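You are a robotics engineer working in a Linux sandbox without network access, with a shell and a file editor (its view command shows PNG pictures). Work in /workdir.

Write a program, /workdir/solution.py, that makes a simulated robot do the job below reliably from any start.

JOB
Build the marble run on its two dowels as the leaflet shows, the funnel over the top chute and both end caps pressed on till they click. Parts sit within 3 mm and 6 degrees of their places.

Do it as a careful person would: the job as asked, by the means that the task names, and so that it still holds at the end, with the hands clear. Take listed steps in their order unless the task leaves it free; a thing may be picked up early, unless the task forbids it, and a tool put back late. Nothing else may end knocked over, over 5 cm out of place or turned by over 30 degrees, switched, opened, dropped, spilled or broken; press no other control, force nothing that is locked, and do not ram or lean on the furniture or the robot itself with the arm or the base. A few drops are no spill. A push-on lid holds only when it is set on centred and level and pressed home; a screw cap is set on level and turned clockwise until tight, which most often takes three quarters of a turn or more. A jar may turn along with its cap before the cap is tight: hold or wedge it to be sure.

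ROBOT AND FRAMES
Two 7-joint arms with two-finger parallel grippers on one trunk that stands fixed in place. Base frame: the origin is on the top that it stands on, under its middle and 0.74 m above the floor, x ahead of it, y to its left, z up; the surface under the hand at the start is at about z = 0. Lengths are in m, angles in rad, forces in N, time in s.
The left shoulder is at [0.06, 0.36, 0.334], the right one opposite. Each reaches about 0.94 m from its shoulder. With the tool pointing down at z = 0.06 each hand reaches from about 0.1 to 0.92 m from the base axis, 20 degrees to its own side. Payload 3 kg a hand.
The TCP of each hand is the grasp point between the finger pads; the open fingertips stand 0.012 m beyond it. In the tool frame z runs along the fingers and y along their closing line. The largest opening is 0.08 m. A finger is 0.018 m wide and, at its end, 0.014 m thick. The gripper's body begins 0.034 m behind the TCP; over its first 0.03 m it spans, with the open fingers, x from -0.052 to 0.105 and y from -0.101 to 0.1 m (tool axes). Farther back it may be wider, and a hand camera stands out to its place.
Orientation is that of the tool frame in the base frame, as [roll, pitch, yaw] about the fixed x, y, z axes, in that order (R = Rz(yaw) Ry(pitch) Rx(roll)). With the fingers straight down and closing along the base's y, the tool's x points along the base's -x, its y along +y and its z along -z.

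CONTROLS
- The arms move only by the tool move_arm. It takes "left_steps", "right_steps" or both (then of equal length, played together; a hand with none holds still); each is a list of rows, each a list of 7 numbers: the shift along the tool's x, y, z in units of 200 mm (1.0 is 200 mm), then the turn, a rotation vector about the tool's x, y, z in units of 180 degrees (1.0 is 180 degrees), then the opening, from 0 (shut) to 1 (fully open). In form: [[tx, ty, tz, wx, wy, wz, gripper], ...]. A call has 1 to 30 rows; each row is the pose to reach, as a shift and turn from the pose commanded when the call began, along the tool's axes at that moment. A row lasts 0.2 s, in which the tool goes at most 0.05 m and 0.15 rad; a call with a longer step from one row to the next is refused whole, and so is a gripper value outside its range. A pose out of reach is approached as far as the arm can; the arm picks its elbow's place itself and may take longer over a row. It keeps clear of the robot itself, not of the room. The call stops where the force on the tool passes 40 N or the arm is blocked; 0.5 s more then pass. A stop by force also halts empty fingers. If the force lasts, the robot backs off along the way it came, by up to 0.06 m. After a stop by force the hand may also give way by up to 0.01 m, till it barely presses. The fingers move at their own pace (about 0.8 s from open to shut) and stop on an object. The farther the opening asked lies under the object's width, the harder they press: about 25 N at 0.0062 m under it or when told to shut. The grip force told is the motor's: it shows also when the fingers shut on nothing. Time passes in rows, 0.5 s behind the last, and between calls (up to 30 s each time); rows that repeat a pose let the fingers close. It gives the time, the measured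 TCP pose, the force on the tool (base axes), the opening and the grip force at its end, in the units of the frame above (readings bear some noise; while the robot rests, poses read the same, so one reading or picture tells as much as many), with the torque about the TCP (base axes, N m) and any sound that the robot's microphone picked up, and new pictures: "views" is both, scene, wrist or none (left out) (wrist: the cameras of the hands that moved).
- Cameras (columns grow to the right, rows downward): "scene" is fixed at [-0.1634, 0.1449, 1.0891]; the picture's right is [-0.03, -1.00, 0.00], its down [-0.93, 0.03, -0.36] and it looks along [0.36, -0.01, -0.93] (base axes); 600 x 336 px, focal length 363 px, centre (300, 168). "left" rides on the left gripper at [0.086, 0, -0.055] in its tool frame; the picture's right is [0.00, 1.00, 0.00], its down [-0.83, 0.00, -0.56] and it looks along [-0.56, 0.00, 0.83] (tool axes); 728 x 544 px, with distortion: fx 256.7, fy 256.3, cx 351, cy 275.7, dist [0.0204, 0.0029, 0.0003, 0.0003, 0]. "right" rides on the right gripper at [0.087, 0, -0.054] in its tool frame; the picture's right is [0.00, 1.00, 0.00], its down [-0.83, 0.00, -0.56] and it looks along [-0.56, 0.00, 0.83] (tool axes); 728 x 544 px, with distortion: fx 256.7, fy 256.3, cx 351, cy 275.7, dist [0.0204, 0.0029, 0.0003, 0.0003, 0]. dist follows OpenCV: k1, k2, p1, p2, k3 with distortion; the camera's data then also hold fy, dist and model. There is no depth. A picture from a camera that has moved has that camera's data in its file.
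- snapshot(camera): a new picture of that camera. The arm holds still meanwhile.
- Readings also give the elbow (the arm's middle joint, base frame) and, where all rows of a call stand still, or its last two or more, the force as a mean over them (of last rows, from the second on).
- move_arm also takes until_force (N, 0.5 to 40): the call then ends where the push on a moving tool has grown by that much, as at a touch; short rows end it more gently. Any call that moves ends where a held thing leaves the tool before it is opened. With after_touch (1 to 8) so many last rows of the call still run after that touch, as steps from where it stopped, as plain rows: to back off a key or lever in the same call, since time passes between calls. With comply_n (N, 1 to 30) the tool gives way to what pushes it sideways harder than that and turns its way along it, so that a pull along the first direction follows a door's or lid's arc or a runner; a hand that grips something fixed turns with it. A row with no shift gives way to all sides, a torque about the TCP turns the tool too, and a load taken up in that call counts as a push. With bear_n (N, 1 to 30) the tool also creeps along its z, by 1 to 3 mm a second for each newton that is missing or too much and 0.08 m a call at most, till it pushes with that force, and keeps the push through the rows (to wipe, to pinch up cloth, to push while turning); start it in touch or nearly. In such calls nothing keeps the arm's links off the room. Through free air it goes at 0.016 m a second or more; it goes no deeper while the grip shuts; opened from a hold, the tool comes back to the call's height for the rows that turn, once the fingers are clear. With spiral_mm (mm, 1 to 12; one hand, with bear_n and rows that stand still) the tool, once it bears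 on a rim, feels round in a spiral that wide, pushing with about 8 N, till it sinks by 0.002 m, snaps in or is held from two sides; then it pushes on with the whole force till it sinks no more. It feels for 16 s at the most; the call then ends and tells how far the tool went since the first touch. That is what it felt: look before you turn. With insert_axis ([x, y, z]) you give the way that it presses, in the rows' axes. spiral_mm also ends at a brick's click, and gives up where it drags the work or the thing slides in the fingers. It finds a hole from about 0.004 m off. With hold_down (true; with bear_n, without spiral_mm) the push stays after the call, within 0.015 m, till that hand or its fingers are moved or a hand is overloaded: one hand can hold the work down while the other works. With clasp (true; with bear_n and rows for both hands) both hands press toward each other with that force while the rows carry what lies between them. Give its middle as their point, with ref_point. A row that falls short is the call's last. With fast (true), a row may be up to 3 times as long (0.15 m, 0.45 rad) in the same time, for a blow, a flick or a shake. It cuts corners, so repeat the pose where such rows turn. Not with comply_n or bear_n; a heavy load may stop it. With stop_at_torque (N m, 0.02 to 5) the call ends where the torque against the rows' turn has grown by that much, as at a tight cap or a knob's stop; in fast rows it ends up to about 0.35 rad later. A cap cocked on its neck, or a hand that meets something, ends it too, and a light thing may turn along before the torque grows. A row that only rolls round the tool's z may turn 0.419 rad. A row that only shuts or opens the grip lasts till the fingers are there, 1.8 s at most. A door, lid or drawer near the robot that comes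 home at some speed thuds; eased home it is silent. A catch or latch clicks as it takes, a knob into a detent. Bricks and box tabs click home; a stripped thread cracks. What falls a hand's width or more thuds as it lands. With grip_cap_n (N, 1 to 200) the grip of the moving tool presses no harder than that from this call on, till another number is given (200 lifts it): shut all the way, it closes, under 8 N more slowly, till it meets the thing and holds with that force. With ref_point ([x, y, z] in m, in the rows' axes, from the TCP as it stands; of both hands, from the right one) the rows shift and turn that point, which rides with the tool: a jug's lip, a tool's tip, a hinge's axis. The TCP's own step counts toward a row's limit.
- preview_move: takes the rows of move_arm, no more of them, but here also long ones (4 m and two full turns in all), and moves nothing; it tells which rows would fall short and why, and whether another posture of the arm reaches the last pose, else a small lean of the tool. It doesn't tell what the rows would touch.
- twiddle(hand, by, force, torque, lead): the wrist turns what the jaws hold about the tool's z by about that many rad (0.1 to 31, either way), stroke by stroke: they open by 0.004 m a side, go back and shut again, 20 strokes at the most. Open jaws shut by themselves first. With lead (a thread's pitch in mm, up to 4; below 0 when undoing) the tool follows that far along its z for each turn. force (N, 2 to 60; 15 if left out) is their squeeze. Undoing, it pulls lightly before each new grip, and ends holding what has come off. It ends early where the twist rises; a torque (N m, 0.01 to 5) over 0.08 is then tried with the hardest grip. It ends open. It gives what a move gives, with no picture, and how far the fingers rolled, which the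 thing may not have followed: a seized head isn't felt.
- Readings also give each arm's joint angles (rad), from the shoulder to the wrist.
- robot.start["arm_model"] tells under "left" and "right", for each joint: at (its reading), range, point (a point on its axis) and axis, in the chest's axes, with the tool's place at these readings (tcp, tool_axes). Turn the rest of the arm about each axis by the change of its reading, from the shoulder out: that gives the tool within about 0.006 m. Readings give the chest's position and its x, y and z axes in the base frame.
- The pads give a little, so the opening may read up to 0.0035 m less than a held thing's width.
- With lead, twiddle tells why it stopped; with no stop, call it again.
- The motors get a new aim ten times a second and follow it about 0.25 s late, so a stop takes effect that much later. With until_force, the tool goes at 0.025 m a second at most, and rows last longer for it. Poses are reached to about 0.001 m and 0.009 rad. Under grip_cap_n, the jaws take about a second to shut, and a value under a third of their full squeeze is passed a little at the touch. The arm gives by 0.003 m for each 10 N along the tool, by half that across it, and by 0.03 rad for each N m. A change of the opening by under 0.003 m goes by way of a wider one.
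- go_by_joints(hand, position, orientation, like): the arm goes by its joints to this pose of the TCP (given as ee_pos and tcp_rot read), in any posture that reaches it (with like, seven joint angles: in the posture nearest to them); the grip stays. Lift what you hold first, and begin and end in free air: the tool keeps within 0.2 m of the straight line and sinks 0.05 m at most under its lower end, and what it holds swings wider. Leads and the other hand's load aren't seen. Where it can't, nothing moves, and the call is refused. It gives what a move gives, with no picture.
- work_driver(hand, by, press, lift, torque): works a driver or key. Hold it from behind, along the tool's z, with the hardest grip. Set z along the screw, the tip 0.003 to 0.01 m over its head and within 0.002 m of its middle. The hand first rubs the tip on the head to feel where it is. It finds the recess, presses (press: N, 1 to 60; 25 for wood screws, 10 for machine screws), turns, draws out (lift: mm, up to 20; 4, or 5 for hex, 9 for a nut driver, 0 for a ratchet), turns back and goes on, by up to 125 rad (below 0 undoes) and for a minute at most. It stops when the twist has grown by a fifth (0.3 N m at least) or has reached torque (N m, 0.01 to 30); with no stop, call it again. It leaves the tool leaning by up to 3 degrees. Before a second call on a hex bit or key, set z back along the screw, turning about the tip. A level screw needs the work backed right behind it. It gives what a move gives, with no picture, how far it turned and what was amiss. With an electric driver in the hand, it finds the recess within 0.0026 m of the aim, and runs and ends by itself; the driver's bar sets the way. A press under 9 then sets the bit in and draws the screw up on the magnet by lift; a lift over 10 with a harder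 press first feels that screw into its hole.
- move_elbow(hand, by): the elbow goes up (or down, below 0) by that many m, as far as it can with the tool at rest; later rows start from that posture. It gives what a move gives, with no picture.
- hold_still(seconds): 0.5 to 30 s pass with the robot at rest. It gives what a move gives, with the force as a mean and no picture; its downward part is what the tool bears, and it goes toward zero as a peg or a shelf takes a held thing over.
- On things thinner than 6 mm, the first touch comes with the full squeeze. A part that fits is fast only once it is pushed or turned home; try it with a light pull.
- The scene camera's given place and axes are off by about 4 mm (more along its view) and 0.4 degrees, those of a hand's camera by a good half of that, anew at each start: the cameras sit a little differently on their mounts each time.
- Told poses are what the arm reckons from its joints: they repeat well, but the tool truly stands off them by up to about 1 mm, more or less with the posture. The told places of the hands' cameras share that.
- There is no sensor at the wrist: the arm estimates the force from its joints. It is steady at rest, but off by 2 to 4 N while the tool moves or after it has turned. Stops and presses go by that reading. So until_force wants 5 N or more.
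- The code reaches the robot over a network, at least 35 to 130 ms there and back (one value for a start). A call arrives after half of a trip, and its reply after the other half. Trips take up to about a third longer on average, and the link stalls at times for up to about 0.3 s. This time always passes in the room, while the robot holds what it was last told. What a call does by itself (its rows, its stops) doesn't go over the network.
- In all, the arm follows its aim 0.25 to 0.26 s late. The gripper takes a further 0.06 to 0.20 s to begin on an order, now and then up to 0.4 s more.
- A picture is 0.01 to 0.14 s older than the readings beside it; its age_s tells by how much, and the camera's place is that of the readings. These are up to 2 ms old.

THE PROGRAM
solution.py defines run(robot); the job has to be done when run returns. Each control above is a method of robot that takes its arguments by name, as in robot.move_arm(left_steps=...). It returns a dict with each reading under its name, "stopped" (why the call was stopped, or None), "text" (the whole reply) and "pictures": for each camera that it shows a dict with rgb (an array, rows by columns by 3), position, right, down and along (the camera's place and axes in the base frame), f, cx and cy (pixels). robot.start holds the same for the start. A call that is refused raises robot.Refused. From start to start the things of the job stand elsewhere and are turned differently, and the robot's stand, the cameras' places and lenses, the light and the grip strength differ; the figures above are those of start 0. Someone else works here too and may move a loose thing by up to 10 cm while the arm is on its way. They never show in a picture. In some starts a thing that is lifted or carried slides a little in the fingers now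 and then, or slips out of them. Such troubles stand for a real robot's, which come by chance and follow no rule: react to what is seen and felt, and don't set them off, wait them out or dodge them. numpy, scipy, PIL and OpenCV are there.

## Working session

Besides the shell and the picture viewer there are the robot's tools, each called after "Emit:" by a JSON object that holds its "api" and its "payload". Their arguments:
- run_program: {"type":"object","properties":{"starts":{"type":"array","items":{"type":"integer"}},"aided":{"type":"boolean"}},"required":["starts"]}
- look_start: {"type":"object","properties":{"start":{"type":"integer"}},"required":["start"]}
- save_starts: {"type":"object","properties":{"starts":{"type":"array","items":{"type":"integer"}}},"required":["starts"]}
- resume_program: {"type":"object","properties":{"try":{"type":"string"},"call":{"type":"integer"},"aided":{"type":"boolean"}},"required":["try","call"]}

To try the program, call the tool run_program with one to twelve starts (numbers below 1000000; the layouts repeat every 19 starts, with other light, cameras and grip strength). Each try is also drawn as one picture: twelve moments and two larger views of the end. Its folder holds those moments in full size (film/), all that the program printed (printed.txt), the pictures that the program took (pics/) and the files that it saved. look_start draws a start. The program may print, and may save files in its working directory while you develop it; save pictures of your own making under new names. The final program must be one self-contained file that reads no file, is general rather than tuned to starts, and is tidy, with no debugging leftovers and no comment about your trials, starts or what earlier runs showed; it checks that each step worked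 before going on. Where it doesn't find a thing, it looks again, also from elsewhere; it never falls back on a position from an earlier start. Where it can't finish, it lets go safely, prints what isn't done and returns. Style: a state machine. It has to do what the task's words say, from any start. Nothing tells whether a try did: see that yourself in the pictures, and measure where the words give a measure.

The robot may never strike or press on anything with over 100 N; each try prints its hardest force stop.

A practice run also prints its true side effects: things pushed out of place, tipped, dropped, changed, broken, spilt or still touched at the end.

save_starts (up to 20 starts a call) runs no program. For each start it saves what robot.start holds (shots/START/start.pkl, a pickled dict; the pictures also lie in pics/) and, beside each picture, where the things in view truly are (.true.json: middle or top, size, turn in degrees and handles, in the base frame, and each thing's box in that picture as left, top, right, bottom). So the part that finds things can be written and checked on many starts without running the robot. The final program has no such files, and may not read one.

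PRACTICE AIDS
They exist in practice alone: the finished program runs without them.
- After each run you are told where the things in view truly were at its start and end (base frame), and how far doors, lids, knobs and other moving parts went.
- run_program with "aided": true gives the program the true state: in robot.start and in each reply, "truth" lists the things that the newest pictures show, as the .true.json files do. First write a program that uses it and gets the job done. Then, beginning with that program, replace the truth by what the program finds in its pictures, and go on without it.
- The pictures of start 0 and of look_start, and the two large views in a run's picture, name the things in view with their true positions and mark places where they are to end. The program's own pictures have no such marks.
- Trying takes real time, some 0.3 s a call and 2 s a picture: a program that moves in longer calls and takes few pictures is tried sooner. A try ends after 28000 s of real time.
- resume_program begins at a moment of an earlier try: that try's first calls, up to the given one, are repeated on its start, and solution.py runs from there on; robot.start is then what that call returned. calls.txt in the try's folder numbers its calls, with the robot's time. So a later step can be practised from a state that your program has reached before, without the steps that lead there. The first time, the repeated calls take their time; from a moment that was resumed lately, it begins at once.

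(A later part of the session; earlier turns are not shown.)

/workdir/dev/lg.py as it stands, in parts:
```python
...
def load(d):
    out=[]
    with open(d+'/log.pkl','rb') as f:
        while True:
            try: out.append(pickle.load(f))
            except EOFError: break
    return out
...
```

```bash
cd /workdir/dev; cat src/80_plan.py; cat notes.py rec.py; cat dv.py
```

```text
# ------------------------------------------------------------------ planning a step

@dataclass
class Step:
    """One part of the leaflet and its place on the base, in mm from the foot of the tall dowel."""
    shape: Shape
    x: float
    seat: float             # the part's height when it is home
    entries: tuple          # its heights where a hole meets a dowel's tip, or it meets the recess
    yaw: float = 0

    def at(self, height):
        return pose(np.array([self.x, 0, height]) * MM, turn(self.yaw * DEG * Z))

    @property
    def release(self):
        """The palm can't pass a dowel's tip, so a spacer slides the rest of the way."""
        return self.entries[0] - 22 if self.shape in SPACERS else self.seat


SPACERS = (SHORT, MEDIUM, LONG)
LEAFLET = [Step(CUP, 192, 14.5, (18,)),
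           Step(MEDIUM, 0, 18, (246,)), Step(SHORT, 220, 18, (192,)), Step(CHUTE, 0, 66, (246, 216)),
           Step(SHORT, 0, 80, (246,)), Step(LONG, 220, 56, (192,)), Step(CHUTE, 220, 128, (270, 192), 180),
           Step(LONG, 0, 118, (246,)), Step(SHORT, 220, 142, (192,)), Step(CHUTE, 0, 190, (246, 216)),
           Step(FUNNEL, 0, 204, (246,)),
           Step(CAP, 0, 236, (246,)), Step(CAP, 220, 182, (192,))]


def built(base, done):
    return [Part(step.shape, base.pose @ step.at(step.seat)) for step in LEAFLET[:done]]


@dataclass(eq=False)
class Grasp:
    """A way to hold a part."""
    shape: Shape
    pose: np.ndarray        # the tool's, in the part's frame
    width: float
    cost: float

    @property
    def opening(self):
        return self.width + (5.5 if self.shape is CHUTE else 8) * MM

    @cached_property
    def fits(self):
        """Whether the open hand keeps off the part, and the part hangs no lower than it may in travel."""
        gaps = self.shape.tree.query
        return apply(inverse(self.pose), self.shape.creases[:, :3])[:, 2].max() < 0.075 \
            and gaps(apply(self.pose, HAND), distance_upper_bound=6 * MM)[0].min() == np.inf \
            and gaps(apply(self.pose, fingers(self.opening)), distance_upper_bound=2.5 * MM)[0].min() == np.inf


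@dataclass
class Plan:
    cost: float
    arm: Arm = None
    part: Part = None
    grasp: Grasp = None
    source: np.ndarray = None       # the part's pose, of those that look alike the one to grasp it by
    pick: np.ndarray = None         # the tool's pose for taking it
    goal: np.ndarray = None         # the part's pose where it is let go
    goals: object = None            # what else would do

    def __bool__(self):
        return bool(self.cost < np.inf)


def spins(step):
    return np.array([pose(rotation=turn(angle * DEG * Z)) for angle in np.arange(0, 360, step)])


def chute_grasps():
    """Across both walls or by one; best with the camera raised over one end, so that it sees that hole."""
    for out in (45, 62, 80, 92, 103, 115, 130, 150, 175):
        for (x, yaw), pitch in itertools.product(((out, 180), (220 - out, 0)), (-45, -37, -30, -25, -20, -10, 0, 12, 20, 30)):
            z = 17 + abs(pitch) / 8 - 0.141 * x
            cost = abs(out - 105) / 25 + abs(pitch + 20) / 25 + 2 * (pitch < 10 and out > 92 - 0.6 * pitch)
            yield (x, 0, z), tool_down(yaw * DEG, pitch * DEG), 28, cost
            for y in (-12.2, 12.2):
                yield (x, y, z + 4), tool_down(yaw * DEG, pitch * DEG), 3.6, cost + 8
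            for roll, width in ((90, 20), (180, 28), (270, 20)):        # for one that has fallen over
                R = turn(roll * DEG * unit(X - 0.141 * Z))
                yield (x, 0, 12 - 0.141 * x) + (20 - width / 2) * R[:, 2], R @ tool_down(yaw * DEG, pitch * DEG), width, cost


def funnel_grasps():
    """By its tube; best with the bowl in front of the camera."""
    for z, yaw, pitch in itertools.product((21, 2), range(-180, 180, 15), (-35, -25, -10, *range(0, 320, 15))):
        tilt = abs(wrap((pitch + 10) * DEG))
        yield (0, 0, z), tool_down(yaw * DEG, pitch * DEG), 20, 1.4 * tilt + abs(yaw) / 90 + 3 * (z < 21)


def round_grasps(shape):
    """Near the upper end. The cup is held so that the fingers keep off the base and the dowel beside the recess."""
    for lean in (0, 7, 14, 21, 29, 37, 45, 52, 60, 75, 90) + (105, 120, 135, 150, 165) * (shape not in SPACERS):
        if shape is CUP:
            place = -2, 0, np.interp(lean, (0, 30, 60, 90, 135), (18, 20.5, 20, 12, 1))
        elif shape is CAP:
            place = 0, 0, np.interp(lean, (60, 90, 135), (13, 10, 0))
        else:
            place = 0, 0, max(shape.high[2] / MM - 14, 15)
        for pitch in {lean, -lean}:
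            yield place, tool_down(0, pitch * DEG), round(2 * shape.high[0] / MM), lean / (60 if shape is CUP else 30)


@cache
def grasps(shape):
    """The ways to hold a part, in groups of one width."""
    groups = {}
    for place, rotation, width, cost in (chute_grasps() if shape is CHUTE else
                                         funnel_grasps() if shape is FUNNEL else round_grasps(shape)):
        groups.setdefault(width, []).append(Grasp(shape, pose(np.array(place) * MM, rotation), width * MM, cost))
    return list(groups.values())


def squeeze_cost(clearance, least):
    return np.inf if clearance < least - 1e-6 else 8 * np.exp((least - clearance) / (4 * MM))


def pose_costs(arm, poses, opening, relief, finger_margin):
    """What speaks against going down to each of some tool poses: tight places and awkward postures."""
    costs, tips, chain, q = np.zeros(len(poses)), fingers(opening), arm.chain, None
    for i, T in enumerate(poses):
        costs[i] = 0.5 * squeeze_cost(relief.clearance(apply(T, tips), sideways=True), finger_margin)
        if costs[i] < np.inf:
            costs[i] += squeeze_cost(relief.clearance(apply(T, HAND)), 2 * MM)
    for T in arm.refused:
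        costs[(norm((poses - T)[:, :2, 3]) < 15 * MM) & (np.abs(poses - T).max((1, 2)) < 0.2)] += 15
    left = np.flatnonzero(costs < np.inf)
    for share in (1, 0.6, 0.3, 0):
        if not len(left):
            break
        tools = np.array([shifted(T, share * max(TRAVEL_Z - T[2, 3], 0) * Z) for T in poses[left]])
        q, reached = chain.solve(tools, q)
        room, swivel = np.minimum(q - chain.low, chain.high - q), np.abs(q[:, 2])
        reached &= (room[:, 6] > 0.08) | (swivel < 0.6)     # a wrist at its stop throws the elbow about
        costs[left] += np.where(reached, 1.5 * np.exp(-room.min(1) / 0.1) + swivel + 0.05 * q[:, 4] ** 2
                                + 0.5 * np.maximum(1.2 - q[:, 3], 0), np.inf)
        left, q = left[reached], q[reached]
        for i, T, links in zip(left, tools[reached], chain.links(q) if len(q) else ()):
            from_itself = min(cdist(links[-5:], links[:8]).min() - 0.05, cdist(apply(T, HAND[::30]), links[:8]).min())
            costs[i] += 8 * np.exp((0.09 - from_itself) / 0.012)
            if share in (0, 1):
                costs[i] += squeeze_cost(relief.clearance((links[-7:, None] + LINK_SKIN).reshape(-1, 3)), 6 * MM)
    return np.where(costs < 60, costs, np.inf)


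def goals_on_base(base, step):
    """For a grasp: the poses in which a step's part may be let go on the base, their costs, and the fingers' margin."""
    ends = base.pose @ step.at(step.release) @ spins(7.5 if step.shape is CUP else 15 if step.shape.round else 360)
    return lambda grasp: (ends[(ends @ grasp.pose)[:, 2, 2] < 0.05 - 0.5 * (not step.shape.round)], 0,
                          2 * MM if step.shape is CUP else -np.inf)


def goals_on_table(shape, relief, prospect):
    """The same for setting a part down in the open, where `prospect` tells the cost of going on from there."""
    places = []
    for spot in relief.open_spots((shape.body[:60] - shape.middle) @ turn(90 * DEG * Z)):
        for up, basin in shape.rests:
            for yaw in range(90, 450, 180 if shape is CHUTE else 360 if shape.round and up[2] else 90):
                part = resting(shape, spot, turn(yaw * DEG * Z) @ raising(up))
                cost = prospect(part) if basin else np.inf
                places += [(part.pose @ spin, basin * DEG * share, cost) for share in (0, 0.5, 1)
                           for spin in spins(20 if shape.round else 360) if cost < np.inf]
    if not places:
        return lambda grasp: (np.zeros((0, 4, 4)), 0, 0)
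    rests, tilts, costs = map(np.array, zip(*places))

    def goals(grasp):       # the hand leans less than it should and lets the part tip into its rest
        ends, swing = rests.copy(), unit(np.cross((rests @ grasp.pose)[:, :3, 2], -Z))
        ends[:, :3, :3] = turn(tilts[:, None] * swing) @ rests[:, :3, :3]
        ends[:, :3, 3] += (rests - ends)[:, :3, :3] @ shape.middle
        ends[:, 2, 3] -= lowest(ends, shape.creases[:, :3])
        drops = np.max([0 * tilts, 5 * MM - lowest(ends @ grasp.pose, HAND),
                        MM - lowest(ends @ grasp.pose, fingers(grasp.opening))], 0)
        ends[:, 2, 3] += drops
        fine = drops < (60 if shape is CHUTE else 15 if shape is FUNNEL else 5) * MM
        return ends[fine], (costs + 6 * tilts + 200 * drops)[fine], 0
    return goals


def rate_goals(arm, holds, relief, goals):
    """For each of some grasps of one width: the goals that suit it, their costs and the wrist's twist at them."""
    ends, costs, finger_margins = zip(*map(goals, holds))
    tools = np.concatenate([some @ grasp.pose for some, grasp in zip(ends, holds)])
    cuts = np.cumsum([len(some) for some in ends])
    extras = np.split(pose_costs(arm, tools, holds[0].opening, relief, finger_margins[0]), cuts)
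    return list(zip(ends, map(np.add, costs, extras), np.split(arm.chain.twist(tools), cuts)))


def ways_to_take(part, group):
    """Grasps from above, each raised as far as the fingertips need to stay off what the part rests on."""
    shape = part.shape
    floor = max(lowest(part.pose, shape.creases[:, :3]), 0) + 1.5 * MM
    looks_same = [part] + [part.nudged(np.r_[0, 0, 0, np.pi * Y])] * (shape in SPACERS)
    alike = np.array([same.pose @ spin for same in looks_same for spin in spins(10 if shape.round else 360)])
    for grasp in group:
        for source, T in zip(alike, alike @ grasp.pose):
            if T[2, 2] < -0.6 and abs(T[2, 1]) < 0.4:
                lift = max(floor - lowest(T, fingers(grasp.opening)), 0)
                if lift < 8 * MM and grasp.fits:
                    yield grasp, source, shifted(T, lift * Z), grasp.cost + 4 * abs(T[2, 1]) + 200 * lift


def best_plan(arm, part, relief, goals):
    """The cheapest way for one arm to bring a part to one of its goals; its cost is infinite if there is none."""
    best = Plan(np.inf, arm, part)
    for group in grasps(part.shape):
        options = list(ways_to_take(part, [grasp for grasp in group if grasp.cost < best.cost]))
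        if not options:
            continue
        holds, sources, picks, costs = map(np.array, zip(*options))
        costs += pose_costs(arm, picks, group[0].opening, relief, 0)
        while costs.min() < best.cost:      # a few grasps at a time, the most promising first
            batch = list(dict.fromkeys(holds[np.argsort(costs)][:np.sum(costs < best.cost)]))[:3 if part.shape.round else 30]
            for grasp, (ends, end_costs, twists) in zip(batch, rate_goals(arm, batch, relief, goals)):
                own = np.flatnonzero(holds == grasp)
                totals = costs[own, None] + end_costs + 0.3 * np.abs(arm.chain.twist(picks[own])[:, None] - twists)
                if totals.min(initial=np.inf) < best.cost:
                    i, j = np.unravel_index(totals.argmin(), totals.shape)
                    best = Plan(totals[i, j], arm, part, grasp, sources[own[i]], picks[own[i]], ends[j], goals)
                costs[own] = np.inf
    return best


def cheapest(plans):
    return min(plans, key=lambda plan: plan.cost, default=Plan(np.inf))


# ---- development notes
_KIND = {'catch cup': CUP, 'short spacer': SHORT, 'medium spacer': MEDIUM, 'long spacer': LONG, 'marble chute': CHUTE, 'marble funnel': FUNNEL, 'red end cap': CAP, 'marble run base': BASE}
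REC = None
def tool_text(T):
    yaw = heading(T[:3, 1]) + np.pi / 2
    return f"{np.round(T[:3, 3] / MM).astype(int)} yaw {yaw / DEG % 360:.0f} pitch {-rotvec(tool_down(yaw).T @ T[:3, :3])[1] / DEG:.0f}"
def _say(a):
    if isinstance(a, Part):
        e = Rotation.from_matrix(a.pose[:3, :3]).as_euler('xyz') / DEG
        s = f"{a.shape.name} {np.round(a.middle / MM, 1)} {np.round(e, 1)} sc {a.score:.2f}"
        T = [t for t in (REC and REC.truth or []) if _KIND.get(t['name']) is a.shape]
        if T:
            t = min(T, key=lambda t: norm(t['centre'] - a.middle)); s += f" <err {np.round((a.middle - t['centre']) / MM, 1)} y{t['yaw']:.0f} t{t['tilt']}>"
        return s
    if isinstance(a, Plan):
        return f"{a.arm.side} {a.part.shape.name} cost {a.cost:.1f} pick {tool_text(a.pick)} grasp {tool_text(inverse(a.source) @ a.pick)} to {tool_text(a.goal @ inverse(a.source) @ a.pick)}"
    return f"{a:.2f}" if isinstance(a, float) else str(a)
def note(*a): print(f"[{REC.n if REC else ''}]", *map(_say, a), flush=True)


# ---- development recorder
import pickle as _pk, time as _time
class _Rec:
    def __init__(s, r):
        s._r = r; s.start = r.start; s.Refused = r.Refused; s._f = open('log.pkl', 'wb'); s.n = 0
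        s._put('start', {}, r.start); s.truth = r.start.get('truth')
    def _put(s, name, kw, rep):
        d = dict(rep); d['pictures'] = {k: {a: b for a, b in v.items() if a != 'rgb'} for k, v in rep.get('pictures', {}).items()}
        _pk.dump((name, kw, d), s._f); s._f.flush()
    def __getattr__(s, name):
        def call(**kw):
            s.n += 1
            try: rep = getattr(s._r, name)(**kw)
            except s._r.Refused as e:
                s._put(name, kw, {'refused': str(e)}); print(f'  [{s.n}] REFUSED', name, e); raise
            s._put(name, kw, rep); s.truth = rep.get('truth') or s.truth
            extra = [l for l in rep['text'].split('\n') if not l.startswith(('left_', 'right_', 'chest', 'time_s', 'left joints', 'right joints', 'stops so far', 'taken'))]
            if extra: print(f'  [{s.n}]', name, ' | '.join(extra)[:260])
            return rep
        return call
_run = run
def run(robot):
    global REC
    np.set_printoptions(precision=1, suppress=True, linewidth=200)
    REC = _Rec(robot); t = _time.time()
    try: _run(REC)
    except Exception:
        import traceback, sys; traceback.print_exc(limit=-3, file=sys.stdout)
    finally:
        print('real', round(_time.time() - t), 'cpu', round(_time.process_time())); print(' ' * 2500)
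# dev helpers on top of the real code
import glob,pickle,time,os
_here=os.path.dirname(os.path.abspath(__file__))
for _f in sorted(glob.glob(_here+'/src/*.py')): exec(compile(open(_f).read(),_f,'exec'))
exec(open(_here+'/notes.py').read())
import lg
np.set_printoptions(precision=2,suppress=True,linewidth=200)
class FakeArm(Arm):
    def __init__(s,side,start=None):
        s.side=side; s.mount=np.eye(4); s.reply=start; s.parked=False
        if start: s.chain=Chain(start,side); s.aim=s.pose
def mkview(p,r,arm):
    arm.reply=r; return View(p,arm)
def load_views(d,first=1):
    P=lg.pics(d); st=P[0][3]; arms={s:FakeArm(s,st) for s in ('left','right')}; vs=[]; L=lg.load(d)
    for i,c,p,r in P:
        if i>=first and c!='scene':
            j=i
            while c+'_ee_pos' not in L[j][2]: j-=1
            v=mkview(lg.rgb(p),L[j][2],arms[c]); v.call=i; vs.append(v)
    return vs,arms,st
def show(v,parts,P=None,half=None,out=400,others=(),gain=1.3,draw=True):
    if P is None: P=parts[0].middle
    if half is None: half=norm(parts[0].shape.high-parts[0].shape.low)*0.6
    e=v.camera[:3,3]; z=P-e; dist=norm(z); z=z/dist; x=unit(np.cross(z,Z)); y=np.cross(z,x)
    g=(np.arange(out)+0.5)/out*2-1
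    uv=v.project(P+half*(g[None,:,None]*x+g[:,None,None]*y)).astype(np.float32)
    im=np.clip(cv2.remap(v.rgb[:,:,::-1].copy(),uv,None,cv2.INTER_CUBIC)*gain,0,255).astype(np.uint8)
    for p in parts if draw else ():
        q=v.edges(p,others,np.eye(4))[:,:3]-e; s=dist/(q@z)
        for u,w in np.c_[(q@x*s/half+1)/2*out-.5,(q@y*s/half+1)/2*out-.5]:
            if abs(u)<1e4 and abs(w)<1e4: cv2.circle(im,(int(round(u*16)),int(round(w*16))),16,(255,0,255) if p.shape.colour in('green','teal') else (0,255,0),-1,cv2.LINE_AA,4)
    return im
def grid(ims,n,name='/tmp/a.png'):
    ims=list(ims)
    while len(ims)%n: ims.append(ims[0]*0)
    cv2.imwrite(name,np.vstack([np.hstack(ims[k:k+n]) for k in range(0,len(ims),n)]))
def label(im,t):
    cv2.putText(im,t,(3,14),0,0.45,(0,0,0),3); cv2.putText(im,t,(3,14),0,0.45,(0,255,255),1); return im
def desc(p):
    e=Rotation.from_matrix(p.pose[:3,:3]).as_euler('xyz')/DEG
    return f"{p.shape.name:13s} {np.round(p.pose[:3,3]/MM,1)} {np.round(e,1)} {p.score:.2f}"
def views005():
    out=pickle.load(open(_here+'/../runs/005_start0/views.pkl','rb')); x=np.load(_here+'/fix005.npy'); a=FakeArm('right'); a.mount=nudged(np.eye(4),x[:6])
    vs=[mkview(r['pictures']['right'],r,a) for n,r in out]
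    for v,e in zip(vs,x[6:].reshape(-1,6)): v.told=pose(v.told[:3,3]+e[:3],turn(e[3:])@v.told[:3,:3])
    return vs
def rundir(k): return glob.glob(f'{_here}/../runs/0[01][089]_start{k+19}')[0]
def truth_of(d):
    out={}
    for n,kw,r in lg.load(d):
        for t in r.get('truth') or []:
            if 'centre' in t: out.setdefault((t['name'],tuple(t['centre'])),t)
    return list(out.values())
def layout(k):
    f=f'{_here}/layouts.pkl'
    if not os.path.exists(f):
        import json
        L=[]
        for j in range(19):
            T={(t['name'],tuple(t['centre'])):t for t in truth_of(rundir(j))}
            L.append(list(T.values()))
        pickle.dump(L,open(f,'wb'))
    return pickle.load(open(f,'rb'))[k%19]
KIND={'catch cup':CUP,'short spacer':SHORT,'medium spacer':MEDIUM,'long spacer':LONG,'marble chute':CHUTE,'marble funnel':FUNNEL,'red end cap':CAP,'marble run base':BASE}
def true_part(t):
    s=KIND[t['name']]; R=turn(t['yaw']*DEG*Z)@turn(t['tilt']*DEG*Y*(-1 if s is CHUTE else 1))
    return Part(s,pose(np.array(t['centre'])-R@s.middle,R))
def true_parts(k): return [true_part(t) for t in layout(k) if t['name'] in KIND]
def survey_views(k):
    vs,arms,st=load_views(rundir(k)); M=pickle.load(open(_here+'/mounts.pkl','rb'))
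    for s,a in arms.items(): a.mount=M.get((k,s),np.eye(4))
    return vs,arms,st
def why(b,part=None):
    step=b.step; shape=step.shape
    for part in [part] if part else [p for p in b.loose if p.shape is shape]:
      for arm in b.arms:
        rel=b.relief(arm,part); turns=spins(15) if shape.round else [np.eye(4)]; o=''
        for G,c in grasps(shape):
            P=[lifted_off(T,part) for s in turns for T in [part.pose@s@G] if T[2,2]<-.45 and abs(T[2,1])<.4]
            if not P: continue
            Q=b.base.pose@step.at(step.release)@np.array(turns)@G; op=grip_opening(shape)
            o+=f"\n  {tool_text(G)}: pick {pose_costs(arm,np.array(P),op,rel,0).min():.1f} ({max(rel.clearance(apply(T,HAND)) for T in P)*1000:.0f},{max(rel.clearance(apply(T,fingers(op)),0) for T in P)*1000:.0f}) place {pose_costs(arm,Q,op,rel,-.002).min():.1f} ({max(rel.clearance(apply(T,HAND)) for T in Q)*1000:.0f})"
        print(arm.side,desc(part),o)
def relief_pic(rel):
    H=rel.grown[::-1,::-1,0]; im=cv2.applyColorMap(np.clip(H*2000+10,0,255).astype(np.uint8),cv2.COLORMAP_TURBO); im[H==0]=0; return im
def sub(f,a,b):
    s=open(f).read(); assert s.count(a)==1,(f,a,s.count(a)); open(f,'w').write(s.replace(a,b,1))
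SHAPES=[BASE,CHUTE,FUNNEL,CUP,CAP,SHORT,MEDIUM,LONG]
class R_: pass
def new_survey_dir(k):
    for d in sorted(glob.glob(f'{_here}/../runs/*_start*')):
        n,s=os.path.basename(d).split('_start')
        if int(n)>=12 and s.isdigit() and int(s)%19==k and len(glob.glob(d+'/pics/*.png'))>=18: return d
def offline(k,fresh=False):
    """a Builder with the true parts of a layout and the mapped clutter"""
    f=f'{_here}/cache/clutter{k}.pkl'; os.makedirs(_here+'/cache',exist_ok=True); tp=true_parts(k)
    if fresh or not os.path.exists(f):
        vs,arms,st=any_survey(k)
        low=map_clutter(vs); leaf=np.vstack(map_leaflets(vs)); fun=find(FUNNEL,1,vs); st=dict(st); st['pictures']={}
        pickle.dump((low,leaf,st,[p.pose for p in fun]),open(f,'wb'))
    low,leaf,st,fun=pickle.load(open(f,'rb'))
    r=R_(); r.start=st; b=Builder(r); b.base=[p for p in tp if p.shape is BASE][0]; b.loose=[]
    for p in tp:
        if p.shape is FUNNEL and fun: p.pose=fun[0]
        if p.shape is not BASE and not any(norm(p.middle-o.middle)<.005 for o in b.loose): b.loose.append(p)
    b.clutter=np.vstack([apart_from(low,tp),leaf]); return b
def dir_survey(d):
    vs,arms,st=load_views(d); f=d+'/mounts.pkl'
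    if not os.path.exists(f):
        for a in arms.values(): calibrate(a,[v for v in vs[:15] if v.arm is a])
        pickle.dump({s:a.mount for s,a in arms.items()},open(f,'wb'))
    for s,m in pickle.load(open(f,'rb')).items(): arms[s].mount=m
    return vs,arms,st
def any_survey(k):
    d=new_survey_dir(k)
    if not d: return survey_views(k)
    vs,arms,st=dir_survey(d); return vs[:15],arms,st
def pic_at(d,call):
    for i,c,p,r in lg.pics(f'{_here}/../runs/{d}'):
        if i==call and c!='scene': return label(cv2.imread(p['file']),f'{d} {call}')
def view_at(d,call):
    d=f'{_here}/../runs/{d}'; L=lg.load(d); f=d+'/mounts.pkl'; P=[x for x in lg.pics(d) if x[1]!='scene' and x[0]>0]; arms={s:FakeArm(s,L[0][2]) for s in('left','right')}
    if not os.path.exists(f):
        vs=[mkview(lg.rgb(p),r,arms[c]) for i,c,p,r in P[:15]]
        for a in arms.values(): calibrate(a,[v for v in vs if v.arm is a])
        pickle.dump({s:a.mount for s,a in arms.items()},open(f,'wb'))
    for s,m in pickle.load(open(f,'rb')).items(): arms[s].mount=m
    out=[]
    for i,c,p,r in P:
        if (i in call if hasattr(call,'__iter__') else i==call):
            v=mkview(lg.rgb(p),r,arms[c]); v.call=i; v.truth=[true_part(t) for t in r.get('truth') or [] if t['name'] in KIND]; out.append(v)
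    return out if hasattr(call,'__iter__') else out[0]
def track(d,name,a,b):
    L=lg.load(f'{_here}/../runs/{d}')
    for i in range(a,b+1):
        n,kw,r=L[i]
        s='left' if 'left_steps' in kw else 'right'
        if n!='move_arm': continue
        T=pose(r[s+'_ee_pos'],Rotation.from_euler('xyz',r[s+'_tcp_rot']).as_matrix()); c=[t for t in r.get('truth') or [] if name in t['name']]
        t=min(c,key=lambda t:norm(t['centre']-T[:3,3])) if c else None
        print(i,r['time_s'],np.round(T[:3,3]*1000,1),r[s+'_force'],'w',r[s+'_gripper_width'],r[s+'_gripper_force'],t and (np.round(np.array(t['centre'])*1000).tolist(),t['yaw'],t['tilt'],np.round(apply(inverse(T),t['centre'])*1000,1).tolist()),r.get('heard',''))
def explain(arm,T,op,rel):
    o=f'fing {rel.clearance(apply(T,fingers(op)),True)/MM:3.0f} hand {rel.clearance(apply(T,HAND))/MM:3.0f}'; q=None
    for share in (1,.6,.3,0):
        t=shifted(T,share*max(TRAVEL_Z-T[2,3],0)*Z); q,ok=arm.chain.solve(t[None],q); L=arm.chain.links(q)[0]
        fi=min(cdist(L[-5:],L[:8]).min()-0.05,cdist(apply(t,HAND[::30]),L[:8]).min())
        if share in (0,1): o+=f' | {"ok" if ok[0] else "NO"} {np.round(q[0],2)} self {fi/MM:.0f} link {rel.clearance((L[-7:,None]+LINK_SKIN).reshape(-1,3))/MM:.0f}'
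    return o
def offline(k,fresh=False):
    """a Builder as it is after the first survey of a layout"""
    f=f'{_here}/cache/stock{k}.pkl'; r=R_()
    if fresh or not os.path.exists(f):
        d=glob.glob(f'{_here}/../runs/01[78]_start{k+38}')[0]; vs,arms,st=dir_survey(d); st=dict(st); st['pictures']={}
        r.start=st; b=Builder(r); b.take_stock(vs[:15])
        pickle.dump((st,b.clutter,[(SHAPES.index(p.shape),p.pose,p.score) for p in [b.base,*b.loose]]),open(f,'wb'))
    r.start,clutter,parts=pickle.load(open(f,'rb')); b=Builder(r); b.clutter=clutter
    b.base,*b.loose=[Part(SHAPES[i],T,s) for i,T,s in parts]; return b
def inhand_set(run):
    for d,call,i,T,t,vd,mount in pickle.load(open(f'{_here}/cache/inhand{run}.pkl','rb')):
        v=View.__new__(View); v.__dict__.update(vd); v.arm=FakeArm('left'); v.arm.mount=mount; v.name=f'{d[9:]}:{call}'; v.clear[:]=0; v.mask_hand()
        yield v,Part(SHAPES[i],T),t
```

```bash
cd /workdir/dev; grep -n "def goals_on_base" -A8 src_v2/80_plan.py; cat t11.py; cat two.sh tr.sh seg.sh st.py; python - <<'E'
import lg,glob
L=lg.load(glob.glob('../runs/017_start42')[0])
print([(r['right_gripper_width'],r['right_gripper_force'],r['left_gripper_width'],r['left_gripper_force']) for n,k,r in L[-14:-4] if 'left_gripper_width' in r])
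E
```

```text
133:def goals_on_base(base, step):
134-    """The poses in which a step's part may be let go on the base, and their costs, for any grasp."""
135-    turns = spins(7.5 if step.shape is CUP else 15 if step.shape.round else 360)
136-    return lambda grasp: (base.pose @ step.at(step.release) @ turns, 0, 2 * MM if step.shape is CUP else -np.inf)
137-
138-
139-def goals_on_table(shape, relief):
140-    """The poses in which a part may be set down in the open, as upright as a grasp allows."""
141-    spots = relief.open_spots((shape.body[:60] - shape.middle) @ turn(90 * DEG * Z))
import dv
from dv import *
import sys
dv.note=lambda *a:None
for k in map(int,sys.argv[1:]):
    b=offline(k); o=f'{k:2d}'; t=time.time(); n=0
    try:
      while b.done<13 and n<22:
        b.choose(); p=b.plan; b.loose.remove(p.part); n+=1
        if b.final: b.done+=1; o+=f' {p.part.shape.name[:2]}{p.arm.side[0].upper()}{p.cost:.0f}'
        else: b.loose.append(settled(Part(p.part.shape,p.goal))); o+=f' [{p.part.shape.name[:2]}{p.arm.side[0].upper()}{p.cost:.0f}>{p.goal[0,3]*1000:.0f},{p.goal[1,3]*1000:.0f}]'
    except Trouble as e: o+=' FAIL '+str(e)
    print(o,f'{time.time()-t:.0f}s',flush=True)
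#!/bin/bash
export OMP_NUM_THREADS=1 OPENBLAS_NUM_THREADS=1; s=$1; shift; n=$(( ($#+1)/2 ))
(python $s "${@:1:$n}" > /tmp/o1 2>&1 & python $s "${@:$((n+1))}" > /tmp/o2 2>&1; wait); cat /tmp/o1 /tmp/o2
#!/bin/bash
# tr.sh run-prefix [lines before] : troubles and outcome
for d in /workdir/runs/$1*; do echo "== $(basename $d)"; grep -v -E '^ *$|slid\?|\] found|every row|\] seated' $d/printed.txt | grep -E -B${2:-0} --no-group-separator "^Trouble|^Not done|^The marble|Error|^real" | cut -c1-${W:-170}; done
#!/bin/bash
# seg.sh rundir from to
grep -v -E '^ *$|slid\?|\] found|every row|\] seated|\] level' /workdir/runs/$1/printed.txt | awk -v a=$2 -v b=$3 '{if (match($0,/^ *\[[0-9]+\]/)) {s=substr($0,RSTART,RLENGTH); gsub(/[^0-9]/,"",s); n=s+0} if(n>=a&&n<=b) print}' | sed 's/the force on the tool changed by as much as was asked.*/TOUCH/; s/; the commanded pose is now the measured one//' | cut -c1-${W:-200}
import re,glob,sys,numpy as np
from collections import defaultdict
np.set_printoptions(precision=2,suppress=True)
S=defaultdict(list)
for d in sorted(glob.glob('../runs/'+sys.argv[1]+'*')):
    for l in open(d+'/printed.txt'):
        m=re.match(r'\[(\d+)\] (found|close|in hand|base|level|verify|set down) ([a-z ]+) \[.*? sc (\S+)(?: <err \[(.*?)\])?',l)
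        if m: S[m[2],m[3].split()[-1]].append([float(m[4]),*map(float,(m[5] or '0 0 0').split())])
for k,v in sorted(S.items()):
    v=np.array(v); g=np.abs(v[:,1:]).max(1)<8; w=v[g]
    print(f'{k[0]:8s} {k[1]:7s} n{len(w):3d} sc {np.percentile(w[:,0],[0,10,50])} err mean {w[:,1:].mean(0)} max {np.abs(w[:,1:]).max(0)} off:{np.sort(v[~g,0])[-5:]}')
[(0.08, 0.1, 0.0359, 0.0), (0.08, 0.0, 0.0359, 0.0), (0.08, 0.0, 0.0, 16.7), (0.08, 0.0, 0.0, 16.4), (0.08, 0.1, 0.0, 15.9), (0.08, 0.0, 0.0, 16.5), (0.08, 0.1, 0.0, 16.4), (0.08, 0.0, 0.0, 16.6), (0.08, 0.0, 0.0, 16.1), (0.08, 0.0, 0.0, 16.7)]
```

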